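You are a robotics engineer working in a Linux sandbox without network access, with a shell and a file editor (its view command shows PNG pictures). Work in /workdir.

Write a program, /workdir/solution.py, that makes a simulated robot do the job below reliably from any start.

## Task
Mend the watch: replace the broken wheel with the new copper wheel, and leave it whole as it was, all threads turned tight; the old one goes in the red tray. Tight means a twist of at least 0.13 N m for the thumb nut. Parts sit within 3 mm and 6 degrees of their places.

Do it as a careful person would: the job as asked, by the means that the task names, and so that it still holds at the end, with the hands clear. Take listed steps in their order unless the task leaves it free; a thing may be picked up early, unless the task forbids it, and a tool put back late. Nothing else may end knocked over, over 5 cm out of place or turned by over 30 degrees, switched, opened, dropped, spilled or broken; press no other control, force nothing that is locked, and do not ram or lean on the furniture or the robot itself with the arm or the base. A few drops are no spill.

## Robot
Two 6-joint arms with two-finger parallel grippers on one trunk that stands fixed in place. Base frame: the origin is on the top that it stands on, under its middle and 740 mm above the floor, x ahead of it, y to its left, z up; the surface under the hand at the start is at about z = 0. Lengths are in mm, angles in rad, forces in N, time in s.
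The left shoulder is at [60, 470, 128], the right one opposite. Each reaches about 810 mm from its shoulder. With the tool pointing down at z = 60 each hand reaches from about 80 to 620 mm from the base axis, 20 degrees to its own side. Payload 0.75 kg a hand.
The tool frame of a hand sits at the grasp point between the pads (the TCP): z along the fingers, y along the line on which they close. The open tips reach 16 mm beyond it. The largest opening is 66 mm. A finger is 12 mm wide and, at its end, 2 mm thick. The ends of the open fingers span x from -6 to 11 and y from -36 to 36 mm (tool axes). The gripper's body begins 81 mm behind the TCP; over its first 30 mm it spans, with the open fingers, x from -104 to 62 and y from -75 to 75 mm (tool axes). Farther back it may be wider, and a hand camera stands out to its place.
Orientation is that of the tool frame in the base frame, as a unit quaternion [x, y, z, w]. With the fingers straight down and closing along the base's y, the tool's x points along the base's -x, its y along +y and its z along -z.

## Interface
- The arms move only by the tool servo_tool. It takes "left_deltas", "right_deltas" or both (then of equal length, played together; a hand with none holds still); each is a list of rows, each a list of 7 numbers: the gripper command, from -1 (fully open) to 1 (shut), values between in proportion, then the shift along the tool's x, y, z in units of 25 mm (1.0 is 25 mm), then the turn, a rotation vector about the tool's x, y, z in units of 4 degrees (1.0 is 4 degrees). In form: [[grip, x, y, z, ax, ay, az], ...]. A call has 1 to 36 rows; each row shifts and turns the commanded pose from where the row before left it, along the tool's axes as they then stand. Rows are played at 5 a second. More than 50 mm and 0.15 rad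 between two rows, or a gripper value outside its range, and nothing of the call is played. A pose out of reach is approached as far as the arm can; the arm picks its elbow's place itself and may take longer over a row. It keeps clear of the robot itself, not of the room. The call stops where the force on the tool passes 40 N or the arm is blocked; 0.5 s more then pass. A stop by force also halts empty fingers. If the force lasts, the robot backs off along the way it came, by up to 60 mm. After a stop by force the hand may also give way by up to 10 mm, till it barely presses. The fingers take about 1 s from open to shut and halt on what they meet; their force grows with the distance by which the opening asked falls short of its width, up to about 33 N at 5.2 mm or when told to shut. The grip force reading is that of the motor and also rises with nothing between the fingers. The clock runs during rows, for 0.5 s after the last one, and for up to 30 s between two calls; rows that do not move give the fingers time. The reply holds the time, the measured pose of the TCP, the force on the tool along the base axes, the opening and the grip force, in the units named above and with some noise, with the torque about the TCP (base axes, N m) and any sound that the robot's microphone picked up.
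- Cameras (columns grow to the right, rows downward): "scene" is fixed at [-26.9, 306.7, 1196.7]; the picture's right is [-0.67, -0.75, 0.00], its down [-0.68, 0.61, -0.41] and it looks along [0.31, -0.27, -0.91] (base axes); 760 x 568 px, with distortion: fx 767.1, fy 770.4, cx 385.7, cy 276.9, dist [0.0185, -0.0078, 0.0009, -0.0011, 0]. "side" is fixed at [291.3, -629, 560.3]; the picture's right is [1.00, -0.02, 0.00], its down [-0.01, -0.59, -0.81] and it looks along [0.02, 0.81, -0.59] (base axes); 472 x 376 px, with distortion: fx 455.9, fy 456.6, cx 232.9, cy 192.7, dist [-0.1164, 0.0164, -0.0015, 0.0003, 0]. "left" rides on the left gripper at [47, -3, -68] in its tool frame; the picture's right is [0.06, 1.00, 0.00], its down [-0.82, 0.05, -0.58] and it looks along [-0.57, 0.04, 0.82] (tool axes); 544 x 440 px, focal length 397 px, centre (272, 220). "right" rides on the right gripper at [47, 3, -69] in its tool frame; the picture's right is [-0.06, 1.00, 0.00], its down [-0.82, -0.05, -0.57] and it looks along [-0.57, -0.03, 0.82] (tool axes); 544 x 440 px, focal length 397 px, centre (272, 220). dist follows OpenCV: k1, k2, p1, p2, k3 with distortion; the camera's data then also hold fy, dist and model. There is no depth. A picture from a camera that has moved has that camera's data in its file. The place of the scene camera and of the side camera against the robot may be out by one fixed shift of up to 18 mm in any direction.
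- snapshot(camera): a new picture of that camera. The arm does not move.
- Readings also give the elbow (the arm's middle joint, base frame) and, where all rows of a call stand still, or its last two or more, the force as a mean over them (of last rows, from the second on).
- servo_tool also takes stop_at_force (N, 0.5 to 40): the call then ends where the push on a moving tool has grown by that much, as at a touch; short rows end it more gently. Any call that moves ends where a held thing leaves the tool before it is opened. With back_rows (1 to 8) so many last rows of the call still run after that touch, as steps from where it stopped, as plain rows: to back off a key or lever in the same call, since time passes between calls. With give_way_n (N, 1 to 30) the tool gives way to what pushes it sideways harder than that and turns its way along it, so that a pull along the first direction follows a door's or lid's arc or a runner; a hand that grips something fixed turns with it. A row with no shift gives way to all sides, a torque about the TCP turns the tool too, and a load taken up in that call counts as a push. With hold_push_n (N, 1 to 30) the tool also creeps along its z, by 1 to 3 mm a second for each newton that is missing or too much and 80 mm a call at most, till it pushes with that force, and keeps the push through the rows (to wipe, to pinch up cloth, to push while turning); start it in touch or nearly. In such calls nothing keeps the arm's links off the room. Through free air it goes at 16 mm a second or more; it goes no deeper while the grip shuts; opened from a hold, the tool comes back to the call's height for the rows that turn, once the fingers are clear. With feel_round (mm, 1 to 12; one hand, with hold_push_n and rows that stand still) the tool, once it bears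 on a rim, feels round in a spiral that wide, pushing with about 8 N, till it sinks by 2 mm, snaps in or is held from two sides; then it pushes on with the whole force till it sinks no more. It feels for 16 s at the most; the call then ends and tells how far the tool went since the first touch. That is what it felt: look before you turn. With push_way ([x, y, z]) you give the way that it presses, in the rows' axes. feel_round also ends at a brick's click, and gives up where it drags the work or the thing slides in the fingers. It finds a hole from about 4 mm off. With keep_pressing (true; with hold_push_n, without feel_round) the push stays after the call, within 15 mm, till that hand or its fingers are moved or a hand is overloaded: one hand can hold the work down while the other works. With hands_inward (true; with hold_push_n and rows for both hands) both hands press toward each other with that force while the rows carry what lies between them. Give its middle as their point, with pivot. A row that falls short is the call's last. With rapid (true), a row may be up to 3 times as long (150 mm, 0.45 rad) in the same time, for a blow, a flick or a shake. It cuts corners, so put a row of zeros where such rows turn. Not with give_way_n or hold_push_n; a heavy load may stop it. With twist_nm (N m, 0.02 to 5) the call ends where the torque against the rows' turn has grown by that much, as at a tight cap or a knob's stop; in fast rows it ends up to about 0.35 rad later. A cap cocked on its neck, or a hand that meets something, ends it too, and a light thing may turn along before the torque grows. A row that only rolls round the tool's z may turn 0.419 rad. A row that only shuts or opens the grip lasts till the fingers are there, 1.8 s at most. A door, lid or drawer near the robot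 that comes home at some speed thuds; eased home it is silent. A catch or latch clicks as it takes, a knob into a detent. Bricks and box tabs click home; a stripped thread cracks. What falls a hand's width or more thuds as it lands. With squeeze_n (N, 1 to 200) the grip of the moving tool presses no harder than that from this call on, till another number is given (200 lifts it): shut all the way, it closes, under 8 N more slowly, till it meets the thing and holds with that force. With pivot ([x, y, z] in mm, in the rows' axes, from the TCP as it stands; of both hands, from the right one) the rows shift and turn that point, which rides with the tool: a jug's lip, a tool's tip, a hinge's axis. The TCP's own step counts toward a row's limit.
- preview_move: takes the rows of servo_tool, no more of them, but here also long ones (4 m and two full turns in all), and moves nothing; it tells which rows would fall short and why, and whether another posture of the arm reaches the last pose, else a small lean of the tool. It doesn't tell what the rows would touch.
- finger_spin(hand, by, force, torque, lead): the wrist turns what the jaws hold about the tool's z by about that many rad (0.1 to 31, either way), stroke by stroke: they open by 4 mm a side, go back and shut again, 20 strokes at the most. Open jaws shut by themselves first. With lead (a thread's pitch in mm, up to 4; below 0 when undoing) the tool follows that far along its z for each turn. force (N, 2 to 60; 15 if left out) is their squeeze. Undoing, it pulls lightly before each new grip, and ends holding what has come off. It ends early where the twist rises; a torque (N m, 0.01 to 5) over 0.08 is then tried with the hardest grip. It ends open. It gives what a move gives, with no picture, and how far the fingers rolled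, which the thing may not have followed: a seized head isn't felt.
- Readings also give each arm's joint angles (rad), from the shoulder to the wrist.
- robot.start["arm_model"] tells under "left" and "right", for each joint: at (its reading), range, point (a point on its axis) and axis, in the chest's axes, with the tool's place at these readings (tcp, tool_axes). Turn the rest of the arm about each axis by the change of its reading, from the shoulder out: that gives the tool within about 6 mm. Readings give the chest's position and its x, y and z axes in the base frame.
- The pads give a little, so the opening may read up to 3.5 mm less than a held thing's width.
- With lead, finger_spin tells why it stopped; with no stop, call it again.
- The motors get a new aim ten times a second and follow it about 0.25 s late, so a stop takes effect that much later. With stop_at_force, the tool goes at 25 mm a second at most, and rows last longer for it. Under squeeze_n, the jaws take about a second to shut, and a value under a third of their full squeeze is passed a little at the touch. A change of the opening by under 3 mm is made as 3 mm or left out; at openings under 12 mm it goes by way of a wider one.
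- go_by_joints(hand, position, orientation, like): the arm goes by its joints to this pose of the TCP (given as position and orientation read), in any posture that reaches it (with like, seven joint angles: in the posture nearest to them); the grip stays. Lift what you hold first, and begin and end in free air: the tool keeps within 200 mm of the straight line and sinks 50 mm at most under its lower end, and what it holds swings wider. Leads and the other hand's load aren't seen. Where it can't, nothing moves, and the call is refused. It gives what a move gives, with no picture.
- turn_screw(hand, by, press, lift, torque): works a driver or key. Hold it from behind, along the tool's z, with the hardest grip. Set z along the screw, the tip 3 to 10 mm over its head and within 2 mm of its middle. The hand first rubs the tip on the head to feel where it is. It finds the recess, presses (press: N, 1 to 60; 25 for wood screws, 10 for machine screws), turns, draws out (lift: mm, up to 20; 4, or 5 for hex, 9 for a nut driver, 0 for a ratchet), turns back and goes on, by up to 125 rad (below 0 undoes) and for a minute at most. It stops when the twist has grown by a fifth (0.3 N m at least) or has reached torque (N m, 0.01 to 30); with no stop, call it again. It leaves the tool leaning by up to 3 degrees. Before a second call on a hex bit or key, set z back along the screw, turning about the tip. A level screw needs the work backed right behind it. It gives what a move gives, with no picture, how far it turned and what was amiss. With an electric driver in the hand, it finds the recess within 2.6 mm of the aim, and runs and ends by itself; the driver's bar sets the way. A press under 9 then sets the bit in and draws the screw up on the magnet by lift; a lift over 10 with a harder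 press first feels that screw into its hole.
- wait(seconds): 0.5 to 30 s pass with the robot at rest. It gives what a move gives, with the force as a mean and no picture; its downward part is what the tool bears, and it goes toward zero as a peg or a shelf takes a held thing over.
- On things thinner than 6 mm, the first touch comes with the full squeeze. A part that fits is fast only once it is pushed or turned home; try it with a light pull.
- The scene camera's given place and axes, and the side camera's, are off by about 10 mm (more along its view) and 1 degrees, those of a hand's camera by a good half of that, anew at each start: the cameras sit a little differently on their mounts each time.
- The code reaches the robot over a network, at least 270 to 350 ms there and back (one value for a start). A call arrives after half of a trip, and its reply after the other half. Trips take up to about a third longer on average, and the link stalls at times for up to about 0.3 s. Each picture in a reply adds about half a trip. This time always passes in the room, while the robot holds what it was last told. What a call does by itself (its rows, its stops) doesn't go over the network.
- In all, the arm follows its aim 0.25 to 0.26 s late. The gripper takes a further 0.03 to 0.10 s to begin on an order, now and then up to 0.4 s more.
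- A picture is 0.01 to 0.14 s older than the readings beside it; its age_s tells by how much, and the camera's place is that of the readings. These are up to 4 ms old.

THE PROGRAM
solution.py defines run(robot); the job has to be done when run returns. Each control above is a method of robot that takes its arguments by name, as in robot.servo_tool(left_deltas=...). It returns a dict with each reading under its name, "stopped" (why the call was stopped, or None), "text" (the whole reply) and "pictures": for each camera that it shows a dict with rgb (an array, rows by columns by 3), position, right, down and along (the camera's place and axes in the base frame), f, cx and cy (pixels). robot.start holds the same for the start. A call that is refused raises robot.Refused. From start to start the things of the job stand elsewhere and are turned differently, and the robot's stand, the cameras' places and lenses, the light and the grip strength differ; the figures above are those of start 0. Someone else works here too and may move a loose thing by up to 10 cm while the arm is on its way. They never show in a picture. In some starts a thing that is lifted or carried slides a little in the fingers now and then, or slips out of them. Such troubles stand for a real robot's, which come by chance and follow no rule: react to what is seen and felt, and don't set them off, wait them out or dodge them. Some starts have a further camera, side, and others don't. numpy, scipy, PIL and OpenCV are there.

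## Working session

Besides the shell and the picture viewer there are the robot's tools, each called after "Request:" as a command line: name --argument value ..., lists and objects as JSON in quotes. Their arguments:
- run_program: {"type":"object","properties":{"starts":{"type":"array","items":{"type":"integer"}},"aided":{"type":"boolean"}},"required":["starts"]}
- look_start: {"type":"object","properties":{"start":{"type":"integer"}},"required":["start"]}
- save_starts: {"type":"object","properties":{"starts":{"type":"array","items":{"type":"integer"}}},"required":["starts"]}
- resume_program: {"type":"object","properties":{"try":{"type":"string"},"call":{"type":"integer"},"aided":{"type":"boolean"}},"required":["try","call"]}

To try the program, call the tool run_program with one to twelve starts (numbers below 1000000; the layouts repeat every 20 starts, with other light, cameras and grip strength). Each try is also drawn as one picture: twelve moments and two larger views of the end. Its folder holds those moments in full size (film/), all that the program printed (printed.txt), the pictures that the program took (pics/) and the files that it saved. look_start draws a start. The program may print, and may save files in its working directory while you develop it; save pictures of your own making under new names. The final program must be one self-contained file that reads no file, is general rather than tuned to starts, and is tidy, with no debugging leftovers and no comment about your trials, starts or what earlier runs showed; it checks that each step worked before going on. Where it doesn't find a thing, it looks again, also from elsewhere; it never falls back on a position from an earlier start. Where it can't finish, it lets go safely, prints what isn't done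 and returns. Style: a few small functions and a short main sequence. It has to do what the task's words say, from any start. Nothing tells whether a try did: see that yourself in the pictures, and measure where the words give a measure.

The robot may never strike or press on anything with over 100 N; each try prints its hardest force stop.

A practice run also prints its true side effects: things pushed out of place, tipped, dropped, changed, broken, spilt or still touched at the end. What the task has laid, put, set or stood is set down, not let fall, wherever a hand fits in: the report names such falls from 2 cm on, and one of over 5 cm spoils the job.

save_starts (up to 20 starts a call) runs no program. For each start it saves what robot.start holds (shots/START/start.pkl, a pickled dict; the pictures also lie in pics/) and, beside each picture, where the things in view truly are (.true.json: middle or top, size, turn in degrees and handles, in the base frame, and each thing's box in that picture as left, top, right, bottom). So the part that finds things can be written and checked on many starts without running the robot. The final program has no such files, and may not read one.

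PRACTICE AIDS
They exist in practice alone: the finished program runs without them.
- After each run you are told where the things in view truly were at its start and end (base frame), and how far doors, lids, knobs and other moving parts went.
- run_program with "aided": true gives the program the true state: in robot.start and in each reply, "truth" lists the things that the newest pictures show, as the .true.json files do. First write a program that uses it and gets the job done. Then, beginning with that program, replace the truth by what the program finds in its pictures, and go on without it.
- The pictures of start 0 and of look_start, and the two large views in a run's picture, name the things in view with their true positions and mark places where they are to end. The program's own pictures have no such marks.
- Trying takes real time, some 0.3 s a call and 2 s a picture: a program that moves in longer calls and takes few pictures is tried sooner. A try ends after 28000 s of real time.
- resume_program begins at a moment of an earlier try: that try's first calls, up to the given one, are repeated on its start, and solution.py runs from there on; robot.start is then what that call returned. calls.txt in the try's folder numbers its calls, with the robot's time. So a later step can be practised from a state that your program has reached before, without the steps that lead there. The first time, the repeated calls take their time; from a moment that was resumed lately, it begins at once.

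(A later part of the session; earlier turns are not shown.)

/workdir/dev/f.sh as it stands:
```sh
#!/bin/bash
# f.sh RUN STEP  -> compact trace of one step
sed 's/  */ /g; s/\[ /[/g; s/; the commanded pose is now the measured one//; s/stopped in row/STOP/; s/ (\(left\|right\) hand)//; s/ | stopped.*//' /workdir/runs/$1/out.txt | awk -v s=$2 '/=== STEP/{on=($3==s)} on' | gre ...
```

```bash
cd /workdir; grep -h -B4 'REFUSED' runs/023_*/out.txt | sed 's/  */ /g' | cut -c1-150 | head -48; echo ======; dev/f.sh 023_start205 4 150 | sed -n '/DROP/,$p' | grep -v 'go<'| head -60
```

```text
 #136 PIC left observe<hover<search
 sight True fits 1 best 0.89/289 moved [ 0.1 -0.1 0.1] [ 0. -0. 0.1]
 find hour hand True fits 481 best 0.59/71 [-31. 42.5 36.8] h-25.6 l3.1 TRUE [-30.7 43. 40. ] h-94 tilt0
 > grasp left hour hand
 REFUSED servo_tool row 3 steps farther than a row can; nothing moved
--
 #352 l t795 go<travel [-110.5 -3.4 48.8] y2 l1.1 c [-1. -2. 2.] F [ 0. -0. 3.] Tz -0.03 o 35.1 stops so far: 2, the hardest at 40 N
 #353 PIC left observe<hover<search
 find thumb nut True fits 40 best 0.53/45 [-73.4 21.1 -1.6] h-30.3 l0.2 TRUE [-119. -2.8 6. ] h-179 tilt90
 > grasp left thumb nut
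 REFUSED servo_tool row 3 steps farther than a row can; nothing moved
--
 sight True fits 1 best 1.00/89 moved [ 0.1 -0.1 0.4] [-0.1 0. 0.1]
 find hour hand True fits 481 best 0.59/71 [-97.5 56.2 -3.7] h43.2 l48.2 TRUE [-99.4 50.8 29. ] h-37 tilt62
 > grasp left hour hand
 #136 l t249 glide<settle [-84.6 50.1 32.1] y66 l32.6 c [-18. 7. -19.] F [ 3. -6. 4.] Tz 0.1 o 32.7 left hand out of reach, approached as far as the a
 REFUSED servo_tool row 1 steps farther than a row can; nothing moved
--
 #173 PIC left observe<hover<search
 sight True fits 1 best 0.91/102 moved [ 0.8 0.6 -0.4] [0. 0. 0.1]
 find hour hand True fits 481 best 0.53/63 [ -48.1 -102.9 -1. ] h-12.2 l52.3 TRUE [-100.4 50.8 29. ] h-37 tilt62
 #174 l t350 go<travel [-82. -14.3 100.5] y2 l40.9 c [-6. -2. 5.] F [-0. 1. 3.] Tz -0.08 o 32.7 left hand out of reach, approached as far as the arm c
 REFUSED go_by_joints it found no way there; nothing moved
--
 #100 PIC left observe<hover<search
 sight True fits 1 best 0.96/280 moved [-0.1 -0.4 -0.1] [ 0. 0. -0.]
 find minute hand True fits 481 best 0.54/46 [ 1.3 -0.9 39.4] h57.1 l4.1 TRUE [56. 22.3 29. ] h-177 tilt122
 > grasp left minute hand
 REFUSED servo_tool row 3 steps farther than a row can; nothing moved
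--
 #62 PIC left observe<hover<search
 sight True fits 1 best 0.91/243 moved [ 0.1 -0.3 0.3] [-0. 0. -0.]
 find cap True fits 1 best 0.99/79 [-0. 0.3 63.4] h-0.2 l0.2 TRUE [ 0. 0. 63.] h0 tilt0
 > grasp left cap
 REFUSED servo_tool row 3 steps farther than a row can; nothing moved
--
 #249 l t558 go<travel [-115.3 -2.3 43.8] y-0 l1.0 c [ 0. -1. 2.] F [ 1. -1. 4.] Tz -0.01 o 35.0 
 #250 PIC left observe<hover<search
 find thumb nut True fits 40 best 0.53/53 [-67.8 12.4 -4.8] h-27.1 l0.0 TRUE [-121. 0. 6.] h180 tilt90
 > grasp left thumb nut
 REFUSED servo_tool row 3 steps farther than a row can; nothing moved
--
 #260 l t578 go<travel [-96.5 -0.4 87.3] y180 l1.2 c [ 0. -1. 12.] F [ 4. -7. 1.] Tz 0.0 o 35.0 
 #261 PIC left observe<hover<search
 find thumb nut True fits 32 best 0.59/59 [-119.3 0.2 4.7] h-27.2 l0.2 TRUE [-121. 0. 6.] h180 tilt90
 > grasp left thumb nut
 REFUSED servo_tool row 3 steps farther than a row can; nothing moved
======
 DROP thumb nut from [39. 70. 87.3] h-8.8 l0.6 TRUE [60. 123. 6.] h82 tilt90
 !! TROUBLE the thumb nut slipped out of the fingers
> let_go
> take_off thumb nut
 > take thumb nut
 > locate thumb nut 
 sight True fits 1 best 0.98/143 moved [0. 0. -0.3] [0.1 0. -0. ]
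 find thumb nut True fits 34 best 0.76/76 [55.5 112.4 17.3] h-8.9 l0.8 TRUE [60. 123. 6.] h82 tilt90
 find thumb nut False fits 34 best 0.41/41 [55.5 112.4 17.3] h-8.9 l0.8 TRUE [60. 123. 6.] h82 tilt90
 sight True fits 1 best 0.98/145 moved [0.1 0.1 -0.1] [0. 0. -0.]
 find thumb nut True fits 32 best 0.77/77 [54.8 110.4 20.3] h-8.9 l0.2 TRUE [60. 123. 6.] h82 tilt90
 find thumb nut False fits 36 best 0.48/48 [54.8 110.4 20.3] h-8.9 l0.2 TRUE [60. 123. 6.] h82 tilt90
 find thumb nut True fits 42 best 0.65/65 [110.6 5.6 29.8] h-8.9 l0.1 TRUE [36. -63. 40.] h0 tilt0
 find thumb nut True fits 38 best 0.67/67 [113.9 -0.1 39.7] h-8.9 l0.2 TRUE [36. -63. 40.] h0 tilt0
 find thumb nut True fits 42 best 0.62/62 [115.9 -0.8 36.6] h-8.9 l0.3 TRUE [36. -63. 40.] h0 tilt0
 > grasp left thumb nut
 #237 l t498 glide<settle [117.6 0.4 49.2] y0 l0.5 c [2. -3. 15.] F [5. -5. -1.] Tz 0.01 o 35.0 
 #238 l t502 glide<settle [116.1 -0.9 37.9] y-0 l0.5 c [4. -2. 15.] F [-3. 4. -2.] Tz 0.0 o 35.0 
 #239 l t504 glide<settle [118.8 -1.7 42.6] y0 l0.1 c [2. -2. 11.] F [5. -7. 1.] Tz -0.01 o 35.0 
 #240 l t507 glide<settle [118.4 0.4 38.4] y0 l0.4 c [2. -3. 14.] F [5. -6. 0.] Tz -0.02 o 35.0 
 #241 l t509 set_fingers<grasp [118.4 0.4 38.4] y0 l0.4 c [2. -3. 14.] F [4. -5. -0.] Tz -0.02 o 0.0 
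 !! TROUBLE the fingers missed the thumb nut
> let_go
 #242 l t510 set_fingers<free_hand [118.4 0.4 38.4] y0 l0.4 c [2. -3. 14.] F [3. -6. 0.] Tz 0.01 o 33.1 
 #243 l t514 glide<free_hand [118. 0.9 57.8] y0 l0.7 c [2. -2. 14.] F [-4. 6. -4.] Tz -0.01 o 33.1 
> take_off thumb nut
 > take thumb nut
 > locate thumb nut 
 find thumb nut True fits 38 best 0.63/63 [116.6 -1.1 35. ] h-8.9 l0.3 TRUE [36. -63. 40.] h0 tilt0
 find thumb nut True fits 42 best 0.54/54 [130.7 -1.7 0.6] h-8.9 l0.2 TRUE [36. -63. 40.] h0 tilt0
 > grasp left thumb nut
 #249 l t525 glide<settle [135. 0.2 14.2] y0 l0.2 c [1. -4. 15.] F [12. -13. 3.] Tz 0.02 o 32.1 
 #250 l t528 glide<settle [135.4 0.4 16.1] y1 l0.4 c [-0. -5. 13.] F [-7. 8. -2.] Tz 0.01 o 34.8 
 #251 l t531 glide<settle [134.2 0.6 17.4] y0 l0.2 c [-0. -6. 13.] F [12. -12. 5.] Tz 0.01 o 34.8 
 #252 l t534 glide<settle [133.6 0.3 20.5] y0 l0.4 c [-0. -6. 10.] F [-8. 9. -1.] Tz -0.03 o 35.0 
 #253 l t537 glide<settle [137.1 -1.3 14.3] y0 l0.8 c [-3. -5. 1.] F [5. -3. 12.] Tz -0.06 o 34.0 
 #254 l t540 glide<settle [137.6 -1.8 13.8] y0 l0.8 c [-5. -5. -1.] F [-2. 4. 10.] Tz -0.03 o 33.8 
 #255 l t543 glide<settle [137.9 -2. 13.5] y0 l1.0 c [-6. -5. -4.] F [3. -0. 10.] Tz -0.02 o 33.6 
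 #256 l t546 glide<settle [138.1 -2.5 11.7] y0 l1.0 c [-8. -4. -6.] F [4. -2. 14.] Tz -0.08 o 33.6 
 #257 l t549 glide<settle [138. -2.5 12.3] y1 l1.0 c [-9. -4. -9.] F [0. 3. 14.] Tz 0.0 o 33.4 
 #258 l t552 glide<settle [138.1 -2.5 11.5] y1 l1.1 c [-11. -4. -11.] F [8. -6. 17.] Tz 0.05 o 33.4 
 #259 l t555 glide<settle [138.2 -2.5 11.3] y1 l0.7 c [-12. -3. -13.] F [-2. 7. 14.] Tz 0.01 o 33.2 
 #260 l t556 set_fingers<grasp [135.8 -1. 2.4] y1 l0.3 c [-10. -5. -4.] F [2. 1. 9.] Tz 0.03 o 18.8 
 #261 l t560 glide<lift [135.4 0.4 2.1] y1 l0.7 c [-8. -6. 3.] F [8. -5. 2.] Tz 0.04 o 18.8 
 #262 l t563 glide<lift [135.4 0.3 6. ] y1 l1.1 c [-8. -5. 4.] F [-0. 4. -0.] Tz -0.01 o 18.6 
 #263 l t566 glide<lift [135.5 0.3 6.3] y1 l1.3 c [-8. -5. 9.] F [16. -13. 3.] Tz 0.03 o 18.6 
 !! TROUBLE the thumb nut does not come free
> let_go
 > set_down left [100. 148. 0.]
 !! TROUBLE the left arm was stopped: STOP 5: the arm was blocked
 > set_down left [100. 148. 0.]
 !! TROUBLE the left arm was stopped: STOP 4: the arm was blocked
 > set_down left [100. 148. 0.]
 !! TROUBLE the left arm was stopped: STOP 5: the arm was blocked
STEP FAILED
```

```bash
cd /workdir; dev/f.sh 023_start201 4 150 | sed -n '/DROP/,$p' | grep -v 'go<'| head -24; echo =====; dev/f.sh 023_start203 2 150 | sed -n '/DROP/,$p' | grep -v 'go<'| head -44; echo ====;  dev/f.sh 023_start204 7 150 | sed -n '/DROP/,$p' | grep -v 'go<'| head -24
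```

```text
 DROP thumb nut from [46.5 77.8 84.1] h-21.8 l1.2 TRUE [55. 87. 8.] h-53 tilt180
 !! TROUBLE the thumb nut slipped out of the fingers
> let_go
> take_off thumb nut
 > take thumb nut
 > locate thumb nut 
 sight True fits 1 best 0.98/149 moved [0.5 -0.2 -0.2] [0. 0. -0.4]
 find thumb nut True fits 28 best 0.68/68 [53.5 86.7 8.4] h-21.8 l0.3 TRUE [55. 87. 8.] h-53 tilt180
 sight True fits 1 best 0.97/106 moved [-0. -0. 0.2] [-0. -0. 0.]
 find thumb nut True fits 2 best 0.70/70 [53.5 86.6 8.7] h-21.8 l0.3 TRUE [55. 87. 8.] h-53 tilt180
 > grasp left thumb nut
 #271 l t516 glide<settle [54.3 88.4 26.4] y58 l0.3 c [3. -3. 11.] F [1. -2. 3.] Tz -0.02 o 34.5 
 #272 l t519 glide<settle [55.1 87.9 25.8] y58 l0.6 c [3. -2. -1.] F [-4. 4. 17.] Tz 0.0 o 33.1 
 #273 l t522 glide<settle [55. 88. 25.7] y58 l0.7 c [3. -2. -4.] F [-12. 16. 15.] Tz 0.01 o 33.1 
 #274 l t526 glide<settle [55.2 87.8 25.6] y58 l0.9 c [3. -2. -6.] F [-6. 8. 20.] Tz -0.05 o 32.8 
 #275 l t529 glide<settle [55.2 87.7 25.7] y58 l0.9 c [3. -2. -8.] F [-14. 16. 18.] Tz -0.03 o 33.1 
 #276 l t532 glide<settle [55.5 87.5 25.6] y58 l1.0 c [2. -2. -10.] F [-11. 15. 22.] Tz -0.08 o 32.5 
 #277 l t536 glide<settle [55.7 87.5 25.6] y58 l1.1 c [2. -2. -12.] F [-10. 11. 24.] Tz -0.09 o 32.2 
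 #278 l t538 glide<settle [54.7 88. 25.8] y58 l0.9 c [3. -3. -14.] F [-2. 3. 1.] Tz -0.02 o 34.5 stops so far: 1, the hardest at 40 N | STOP 9: the fo
 !! TROUBLE the left arm was stopped: STOP 9: the force on the tool passed its limit at 40 N (the readings are from after the stop)
> let_go
 #279 l t540 set_fingers<free_hand [54.9 87.3 25.9] y58 l1.0 c [-0. 1. -0.] F [0. -1. 1.] Tz 0.02 o 48.4 stops so far: 1, the hardest at 40 N
 #280 l t543 glide<free_hand [55.6 86.5 44.1] y58 l1.2 c [-1. 1. 2.] F [3. -5. 1.] Tz 0.0 o 48.4 stops so far: 1, the hardest at 40 N
> take_off thumb nut
=====
 DROP minute hand from [-112.7 -26.8 87.6] h-1.2 l1.0 TRUE [-154.3 7.4 0. ] h-142 tilt0
 !! TROUBLE the minute hand slipped out of the fingers
> let_go
> take_off minute hand
 > take minute hand
 > locate minute hand 
 find minute hand False fits 409 best 0.48/53 [-113. -26.6 0. ] h-1.2 l0.0 TRUE [-154.3 7.4 0. ] h-142 tilt0
 find minute hand False fits 409 best 0.47/54 [-113. -26.6 0. ] h-1.2 l0.0 TRUE [-154.3 7.4 0. ] h-142 tilt0
 find minute hand True fits 481 best 0.62/48 [94.9 -25.9 28.4] h95.7 l28.2 TRUE [-154.3 7.4 0. ] h-142 tilt0
 find minute hand False fits 481 best 0.38/41 [94.9 -25.9 28.4] h95.7 l28.2 TRUE [-154.3 7.4 0. ] h-142 tilt0
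 find minute hand True fits 481 best 0.52/62 [6.2 -1. 30.4] h-2.9 l5.3 TRUE [-154.3 7.4 0. ] h-142 tilt0
 sight True fits 1 best 0.99/285 moved [0.5 0.2 0.3] [0. -0. 0.]
 find minute hand True fits 481 best 0.61/57 [1.3 0.1 38.1] h38.4 l2.0 TRUE [-154.3 7.4 0. ] h-142 tilt0
 sight True fits 1 best 0.90/232 moved [-0.4 -0.1 -0.3] [0. 0. -0.]
 find minute hand True fits 481 best 0.75/52 [1.2 1.1 36.8] h100.7 l3.3 TRUE [-154.3 7.4 0. ] h-142 tilt0
 > grasp right minute hand
 #114 r t216 glide<settle [1.7 3.6 50.9] y101 l3.4 c [1. 3. 13.] F [1. 0. -1.] Tz -0.03 o 32.1 
 #115 r t219 glide<settle [0.3 3.8 40.6] y101 l3.4 c [2. 3. 12.] F [-1. -2. -0.] Tz -0.03 o 32.1 
 #116 r t220 set_fingers<grasp [-0.4 3.9 40.6] y101 l3.5 c [3. 3. 12.] F [-1. -1. 1.] Tz -0.01 o 17.0 
 #117 r t223 glide<lift [-0.6 3.3 48. ] y101 l3.7 c [2. 3. 15.] F [3. 5. -3.] Tz 0.03 o 17.0 
 = gauge False fits 17 best 0.41/38 held [3. -0. 3.8 0.2 -0.1 0.7] at [-0.2 0.2 44.3] h100.7 l3.5
 !! TROUBLE the minute hand does not sit well in the fingers
> let_go
 > set_down right [-180. -40. 0.]
 = gauge False fits 17 best 0.24/24 held [3. -0. 3.8 0.2 -0.1 0.7] at [-180.1 -37.5 30.7] h-0.4 l0.7
 #124 r t236 glide<set_down [-177.3 -40.5 10.3] y-0 l0.3 c [1. 4. 9.] F [2. 5. -1.] Tz -0.02 o 16.7 
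 #125 r t239 glide<set_down [-177.7 -39.2 2.7] y0 l0.4 c [2. 4. 5.] F [1. 1. 1.] Tz 0.04 o 16.7 
 > release right
 #126 r t240 release<set_down [-177.7 -39.3 2.8] y0 l0.3 c [1. 4. 8.] F [-1. -0. -1.] Tz -0.02 o 16.7 
 #127 r t241 set_fingers<release [-177.5 -38.6 3. ] y0 l0.5 c [1. 4. 8.] F [1. 4. -1.] Tz -0.01 o 31.6 
 #128 r t245 glide<release [-176.9 -38.4 25. ] y0 l0.5 c [0. 4. 9.] F [-0. 3. 0.] Tz 0.01 o 31.6 
> take_off minute hand
 > take minute hand
 > locate minute hand 
 find minute hand False fits 25 best 0.23/15 [-180.6 -39.2 -1.1] h-0.4 l0.0 TRUE [-154.3 8.4 0. ] h-142 tilt0
 find minute hand False fits 25 best 0.24/16 [-180.6 -39.2 -0. ] h-0.4 l0.0 TRUE [-154.3 8.4 0. ] h-142 tilt0
 find minute hand True fits 481 best 0.92/87 [-153.2 8.1 -0.8] h-142.0 l0.1 TRUE [-154.3 9.4 0. ] h-142 tilt0
 find minute hand True fits 1 best 0.84/101 [-153.8 7.9 -0.7] h-142.1 l0.2 TRUE [-154.3 9.4 0. ] h-142 tilt0
 > grasp right minute hand
 #146 r t281 glide<settle [-156.3 6.4 14. ] y-142 l0.1 c [2. 4. 11.] F [1. 5. -0.] Tz -0.02 o 31.6 
 #147 r t284 glide<settle [-154.7 6.1 2.6] y-142 l0.1 c [0. 4. 10.] F [1. 2. 0.] Tz 0.01 o 31.6 
 #148 r t285 set_fingers<grasp [-154.6 6.5 2.5] y-142 l0.1 c [-0. 4. 10.] F [2. 4. 0.] Tz -0.02 o 18.1 
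 #149 r t288 glide<lift [-154.4 6.2 11.7] y-142 l0.1 c [1. 4. 11.] F [-0. -1. -2.] Tz 0.02 o 18.1 
 = gauge True fits 1 best 0.91/98 held [1.3 0. 3.3 -0.1 -0.4 0.9] at [-153.4 7. 8.4] h-142.6 l0.4
====
 DROP dial from [-2.6 26.7 86.7] h-0.1 l1.4 TRUE [-1. 18. 44.] h2 tilt17
 !! TROUBLE the dial slipped out of the fingers
> let_go
> take_off dial
 > take dial
 > locate dial 
 sight False fits 25 best 0.34/82 moved [0. 0. 0.] [0. 0. 0.]
 sight False fits 169 best 0.33/81 moved [0. 0. 0.] [0. 0. 0.]
 find dial False fits 169 best 0.28/70 [-2.4 26.6 0. ] h-0.1 l0.0 TRUE [-1. 18. 44.] h2 tilt17
 sight False fits 25 best 0.30/73 moved [0. 0. 0.] [0. 0. 0.]
 sight False fits 169 best 0.31/74 moved [0. 0. 0.] [0. 0. 0.]
 find dial False fits 193 best 0.30/86 [-2.4 26.6 0. ] h-0.1 l0.0 TRUE [-1. 18. 44.] h2 tilt17
 find dial False fits 745 best 0.96/472 [0. 0. 0.] h-0.1 l0.0 TRUE [-1. 18. 44.] h2 tilt17
 find dial True fits 769 best 1.00/425 [-1.8 18.4 44.6] h154.4 l17.0 TRUE [-1. 18. 44.] h2 tilt17
 sight False fits 25 best 0.32/54 moved [0. 0. 0.] [0. 0. 0.]
 sight False fits 169 best 0.30/52 moved [0. 0. 0.] [0. 0. 0.]
 find dial True fits 1 best 0.85/190 [-2.1 18.6 43.9] h154.2 l17.1 TRUE [-1. 18. 44.] h2 tilt17
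 sight False fits 25 best 0.34/80 moved [0. 0. 0.] [0. 0. 0.]
 sight False fits 169 best 0.33/77 moved [0. 0. 0.] [0. 0. 0.]
 find dial True fits 1 best 0.87/146 [-2.4 18.4 43.8] h154.2 l17.5 TRUE [-1. 18. 44.] h2 tilt17
 > grasp left dial
 #470 l t1109 glide<settle [-34.1 -34.8 44.4] y156 l17.3 c [1. -2. 14.] F [-3. 6. -1.] Tz -0.02 o 65.9 stops so far: 2, the hardest at 40 N
 #471 l t1112 glide<settle [-33.6 -36. 35.7] y155 l17.3 c [1. -2. 13.] F [3. -6. 1.] Tz 0.05 o 65.9 stops so far: 2, the hardest at 40 N
 #472 l t1114 set_fingers<grasp [-26.2 -32.6 40.1] y157 l16.8 c [-6. -6. 9.] F [8. -10. 7.] Tz -0.02 o 0.0 stops so far: 2, the hardest at 40 N
```

```bash
cd /workdir; wc src/*.py; cat src/a_geometry.py src/b_pictures.py src/c_shapes.py
```

```text
   74   293  2241 src/a_geometry.py
  145   984  7388 src/b_pictures.py
   91   623  4510 src/c_shapes.py
  267  1640 13669 src/d_arm.py
   99   641  4708 src/e_parts.py
  254  1658 13149 src/f_bench.py
  333  1662 14299 src/g_job.py
 1263  7501 59964 total
"""Mend the watch: strip it, swap the broken wheel for the copper one, and build it up again.

Places are in the frame of the watch: the origin on the table under its axis, x towards XII, z up.
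Lengths are in mm; angles are in degrees, except those of joints and rotation vectors.
"""
from collections import namedtuple
from contextlib import suppress
from dataclasses import dataclass, replace
from itertools import chain

import cv2
import numpy as np
from numpy.linalg import inv, norm
from scipy.ndimage import distance_transform_edt, gaussian_filter1d, maximum_filter
from scipy.spatial.transform import Rotation

# ---------------------------------------------------------------- geometry

UP = np.array([0.0, 0.0, 1.0])
TIP = 16.0


def pose(position=(0, 0, 0), turn=(0, 0, 0)):
    """A 4 x 4 pose from a position and a rotation vector or matrix."""
    out = np.eye(4)
    turn = np.asarray(turn, float)
    out[:3, :3] = turn if turn.ndim == 2 else cv2.Rodrigues(turn)[0]
    out[:3, 3] = position
    return out


def place(frame, points):
    return np.asarray(points, float) @ frame[:3, :3].T + frame[:3, 3]


def gap(a, b):
    """Shift and rotation vector that lead from pose a to pose b, in their common axes."""
    return np.r_[b[:3, 3] - a[:3, 3], Rotation.from_matrix(b[:3, :3] @ a[:3, :3].T).as_rotvec()]


def nudged(frame, step):
    return pose(frame[:3, 3] + step[:3], cv2.Rodrigues(np.asarray(step[3:], float))[0] @ frame[:3, :3])


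def raised(frame, height):
    return pose(height * UP) @ frame


def polar(radius, degrees, z=0.0):
    angle = np.radians(degrees)
    return np.stack(np.broadcast_arrays(radius * np.cos(angle), radius * np.sin(angle), z), -1)


def upright(position, degrees=0.0):
    return pose(position, UP * np.radians(degrees))


def heading(frame):
    return np.degrees(np.arctan2(frame[1, 0], frame[0, 0]))


def wrap(degrees, period=360.0):
    return (degrees + period / 2) % period - period / 2


def pointing_down(tips, degrees):
    """The tool with its axis upright, its fingertips at tips and its camera looking towards degrees."""
    return upright(tips, degrees) @ pose(TIP * UP, np.diag([-1.0, 1.0, -1.0]))


def spread(*sigmas):
    return np.diag(np.hstack(sigmas) ** 2.0)


# ---------------------------------------------------------------- pictures

# Weightings of a picture's log colours.
BRIGHT = np.array([1, 1, 1]) / 3
WARM = np.array([0.7, 0.0, -0.7])
RED = np.array([0.9, -0.7, -0.2])
CRIMSON = np.array([0.5, -1.0, 0.5])


class View:
    """A picture and the pose of the camera that took it."""

    def __init__(self, picture, camera):
        self.camera = camera
        self.focus = np.array([picture["f"], picture.get("fy", picture["f"])])
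        self.middle = np.array([picture["cx"], picture["cy"]]) - 0.5
        self.distortion = picture.get("dist", np.zeros(5))
        self.image = cv2.GaussianBlur(picture["rgb"].astype(np.float32) + 12, (0, 0), 0.6)
        self.blind = np.ones(self.image.shape[:2], np.uint8)
        self.blind[3:-3, 3:-3] = 0

    def project(self, points):
        local = (np.asarray(points, float) - self.camera[:3, 3]) @ self.camera[:3, :3]
        depth = np.maximum(local[..., 2], 5.0)
        x, y = local[..., 0] / depth, local[..., 1] / depth
        if any(self.distortion):
            k1, k2, p1, p2, k3 = self.distortion
            r2 = np.minimum(x * x + y * y, 1.0)
            scale = 1 + r2 * (k1 + r2 * (k2 + r2 * k3))
            x, y = (x * scale + 2 * p1 * x * y + p2 * (r2 + 2 * x * x),
                    y * scale + 2 * p2 * x * y + p1 * (r2 + 2 * y * y))
        return np.stack([x, y], -1) * self.focus + self.middle

    def sample(self, pixels):
        pixels = np.clip(pixels, -9, 9999).astype(np.float32)
        return cv2.remap(self.image, pixels[..., 0], pixels[..., 1], cv2.INTER_LINEAR, borderMode=cv2.BORDER_REPLICATE)

    def sees(self, pixels):
        rows, columns = self.blind.shape
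        return self.blind[np.clip(pixels[..., 1], 0, rows - 1).round().astype(int),
                          np.clip(pixels[..., 0], 0, columns - 1).round().astype(int)] == 0

    def hide(self, points):
        """Leave out the part of the picture that the hull of these points covers."""
        hull = cv2.convexHull(np.clip(self.project(points), -3000, 3000).astype(np.int32))
        cv2.fillConvexPoly(self.blind, hull, 1)
        cv2.polylines(self.blind, [hull], True, 1, 6)

    def from_above(self, centre, half, step):
        """A level square of points round centre, their log colours, and which of them are in sight."""
        ticks = np.arange(-half, half + step / 2, step)
        points = np.stack(np.broadcast_arrays(ticks[:, None], ticks[None], 0.0), -1) + centre
        pixels = self.project(points)
        return points, np.log(self.sample(pixels)), self.sees(pixels)


def camera_of(picture):
    axes = np.array([picture["right"], picture["down"], picture["along"]]).T
    return pose(picture["position"], Rotation.from_matrix(axes).as_matrix())


def spots(view, rings, centre, half, most=4):
    """The places near centre that best show a pattern of rings, each (inner, outer, colour weighting)."""
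    size = max(outer for _, outer, _ in rings)
    step = max(1.0, size / 40)
    points, colours, seen = view.from_above(centre, half + size, step)
    ticks = np.arange(-int(size / step), int(size / step) + 1) * step
    radius, score = np.hypot(ticks[:, None], ticks), 0
    for inner, outer, colour in rings:
        ring = ((radius >= inner) & (radius <= outer)).astype(float)
        cover = cv2.filter2D(seen * 1.0, -1, ring / ring.sum())
        mean = cv2.filter2D(seen * (colours @ colour), -1, ring / ring.sum()) / np.maximum(cover, 0.01)
        score = score + np.where(cover > 0.4, mean, -9)
    peaks = (score == maximum_filter(score, int(size / step) | 1)) & (score > 0.15)
    peaks &= abs(points - centre).max(-1) <= half
    return points[peaks][np.argsort(-score[peaks])[:most]]


# An edge: its points, its direction there, the way across it, and the colour weighting that rises on that
# way ("line" for a dark line). Where a wall hangs from the edge and faces the eye, its foot is seen instead.
Curve = namedtuple("Curve", "points along across change wall", defaults=[0.0])
Fit = namedtuple("Fit", "pose share count doubt")


def find_edges(view, frame, curve, reach):
    """Search across a curve for its edge. Gives its visible points, their finds, normals and success."""
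    facing = ((place(inv(frame), view.camera[:3, 3]) - curve.points) * curve.across).sum(1) > 0
    points = curve.points - curve.wall * facing[:, None] * UP
    at, ahead, outside = (view.project(place(frame, points + 0.1 * way)) for way in (0, curve.along, curve.across))
    normal = (ahead - at)[:, ::-1] * [1, -1]
    normal *= (np.sign((normal * (outside - at)).sum(1)) / (norm(normal, axis=1) + 1e-12))[:, None]
    steps = np.arange(-reach - 3, reach + 3.01, 0.5)
    profile, line = view.sample(at[:, None] + steps[:, None] * normal[:, None]), isinstance(curve.change, str)
    slopes, strength = (gaussian_filter1d(values, 2, axis=1, order=1 + line)
                        for values in (profile, np.log(profile) @ (4 * BRIGHT if line else 2 * curve.change)))
    here = strength[:, 6:-6] * (strength[:, 6:-6] >= strength[:, 5:-7]) * (strength[:, 6:-6] > strength[:, 7:-5])
    score = np.sqrt(np.clip(here, 0, 0.15 if line else 0.4)) * np.exp(-0.4 * (steps[6:-6] / reach) ** 2)
    row, peak = np.arange(len(at)), score.argmax(1) + 6
    before, top, after = ((slopes[row, peak + side] * slopes[row, peak]).sum(1) for side in (-1, 0, 1))
    offset = steps[peak] + np.clip(0.25 * (after - before) / np.maximum(2 * top - before - after, 1e-9), -1, 1)
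    seen = view.sees(at)
    return points[seen], (at + offset[:, None] * normal)[seen], normal[seen], (score.max(1) > 0.1)[seen]


def staged(curves, *reaches):
    return [(curves, reach) for reach in reaches]


def fit(view, stages, guess, doubt, start=None):
    """Fit a shape's edges to a picture, in stages of (curves, reach of the search in pixels).

    doubt is the covariance of guess, and start is where the search begins. Gives the pose, the
    share of the visible edge points that agree with it, their number, and the doubt that is left.
    """
    step, stiffness = gap(guess, guess if start is None else start), inv(doubt)
    for curves, reach in stages:
        edges = [find_edges(view, nudged(guess, step), curve, reach) for curve in curves]
        points, finds, normals, found = map(np.concatenate, zip(*edges))
        if found.sum() < 6:
            return Fit(guess, 0.0, 0, doubt)

        def misses(trial):
            return ((view.project(place(nudged(guess, trial), points)) - finds) * normals).sum(1)

        miss = misses(step)
        slope = np.array([misses(step + 1e-4 * axis) - miss for axis in np.eye(6)]).T / 1e-4
        for turn in range(5):
            weight = found / (1 + (miss / max(0.4, reach / (2 + 2 * turn))) ** 2)
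            left = inv(slope.T @ (slope * weight[:, None]) + stiffness)
            step = step - left @ (slope.T @ (weight * miss) + stiffness @ step)
            miss = misses(step)
    agree = found & (abs(miss) < max(1.0, reach / 3))
    return Fit(nudged(guess, step), agree.mean(), int(agree.sum()), left)


def best(fits, enough=1.0):
    """The best of these fits, or the first of which this share agrees."""
    tried = []
    for found in fits:
        if found.share > enough and found.count > 50:
            return found
        tried.append(found)
    return max(tried, key=lambda found: found.count * found.share)


# ---------------------------------------------------------------- shapes

def circle(radius, z, change, count, wall=0.0, centre=(0, 0, 0)):
    degrees = (np.arange(count) + 0.5) * 360 / count
    return Curve(polar(radius, degrees, z) + centre, polar(1, degrees + 90), polar(1, degrees), change, wall)


def lines(starts, ends, change, count, wall=0.0, across=None):
    """Straight edges; unless told otherwise, the way across them is level and to their right."""
    starts, ends = np.atleast_2d(starts, ends)
    share = (np.arange(count) + 0.5) / count
    points = (starts[:, None] + share[:, None] * (ends - starts)[:, None]).reshape(-1, 3)
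    along = np.repeat((ends - starts) / norm(ends - starts, axis=1)[:, None], count, 0)
    return Curve(points, along, np.cross(along, UP) if across is None else np.array(across, float), change, wall)


def outline(corners, change, count, wall=0.0):
    return lines(corners[:-1], corners[1:], change, count, wall)


def moved(curves, frame):
    turn = frame[:3, :3].T
    return [Curve(place(frame, c.points), c.along @ turn, c.across @ turn, c.change, c.wall) for c in curves]


def merged(curves):
    """One curve from several of the same kind."""
    return Curve(*(np.concatenate([curve[field] for curve in curves]) for field in range(3)), *curves[0][3:])


def cogs(teeth, colour):
    """The toothed edge of a wheel of module 2, with a tooth along x."""
    radius = teeth + np.array([-2.25, 0, 1.8, 1.8, 0, -2.25])
    flanks = np.degrees(np.array([-1.56, -1.32, -0.54, 0.54, 1.32, 1.56]) / radius)
    corners = polar(np.tile(radius, teeth), (np.arange(teeth)[:, None] * 360 / teeth + flanks).ravel(), 4.4)
    return outline(np.r_[corners, corners[:1]], -colour, 1, 4.4)


def hand_shape(colour, neck, widest, half, tip):
    side = np.array([[18, 1.9, 2.5], [neck, 1.9, 2.5], [widest, half, 2.5], [tip, 0, 2.5]])
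    return [circle(9, 9.7, -colour, 60, 9.7), outline(np.r_[side * [1, -1, 1], side[-2::-1]], -colour, 10, 2.3)]


def tray_shape():
    starts = np.array([[50, -30, 20], [40, 40, 20], [-50, 30, 20], [-40, -40, 20.0]])
    return [lines(starts, starts * [[1, -1, 1], [-1, 1, 1], [1, -1, 1], [-1, 1, 1]], -RED, 50, 20)]


def finger_corners(opening, side):
    """Tip corners (near, far, outer) and two points up the finger (far inner, near outer), from the tips."""
    corners = np.array([[8.2, 0, 0], [-1.6, 0, 0], [8.2, 2, 0], [-17.9, 4.55, -45], [16.4, 19.3, -40]])
    return (corners + [0, opening / 2, 0]) * [1, side, 1]


def finger_edges(opening):
    curves = []
    for side in (1, -1):
        near, far, outer, far_up, outer_up = finger_corners(opening, side)
        curves += [lines(near + 0.12 * (far - near), far + 0.12 * (near - far), BRIGHT, 14, across=(0, -side, 0)),
                   lines(far + 0.05 * (far_up - far), far_up, BRIGHT, 25, across=(0, -side, 0)),
                   lines(outer + 0.05 * (outer_up - outer), outer_up, BRIGHT, 25, across=(1, side, 0))]
    return curves


def finger_hull(opening, side):
    near, far, outer, far_up, outer_up = finger_corners(opening, side)
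    return np.array([near, far, outer, far + 1.4 * (far_up - far), outer + 1.4 * (outer_up - outer)]) + TIP * UP


def dial_stages(z):
    """The stages that fit the dial with its face at this height: rims and hours, then all its print."""
    def ticks(degrees, inner, outer, count):
        return lines(polar(inner, degrees, z), polar(outer, degrees, z), "line", count)

    rims = [circle(86, z, WARM - BRIGHT, 180), circle(40, z, BRIGHT - WARM, 90)]
    hours = ticks(np.arange(30, 360, 30), 74, 78.5, 5)
    marks = [outline(np.array([[64.6, -7, z], [81.7, 0, z], [64.6, 7, z], [64.6, -7, z]]), -RED, 12)]
    fine = [merged([circle(42, z, "line", 90), circle(60, z, "line", 150), circle(83, z, "line", 120),
                    ticks(np.arange(0, 360, 6), 79.8, 81.5, 2), hours])]
    return staged(rims + marks + [hours], 20, 12, 6) + staged(fine + marks, 3, 2, 1.5)


STUDS = (60, 180, -60)
CASE = [circle(88.75, 30, -WARM, 120), circle(84.8, 11.55, WARM, 160),
        merged([circle(6.5, 31.35, -WARM, 30, 19.8, polar(72, stud)) for stud in STUDS]),
        merged([circle(3, 31.35, WARM, 14, 0, polar(72, stud)) for stud in STUDS])]
CENTRE_WHEEL = moved([cogs(24, WARM), merged([circle(3.7, 4.4, WARM, 16, 0, polar(14.7, 14.8 + 60 * hole))
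                                              for hole in range(6)])], pose(11.8 * UP))
WATCH_RINGS = [(12, 35, -BRIGHT / 2), (46, 82, BRIGHT), (92, 104, -BRIGHT / 2)]
```

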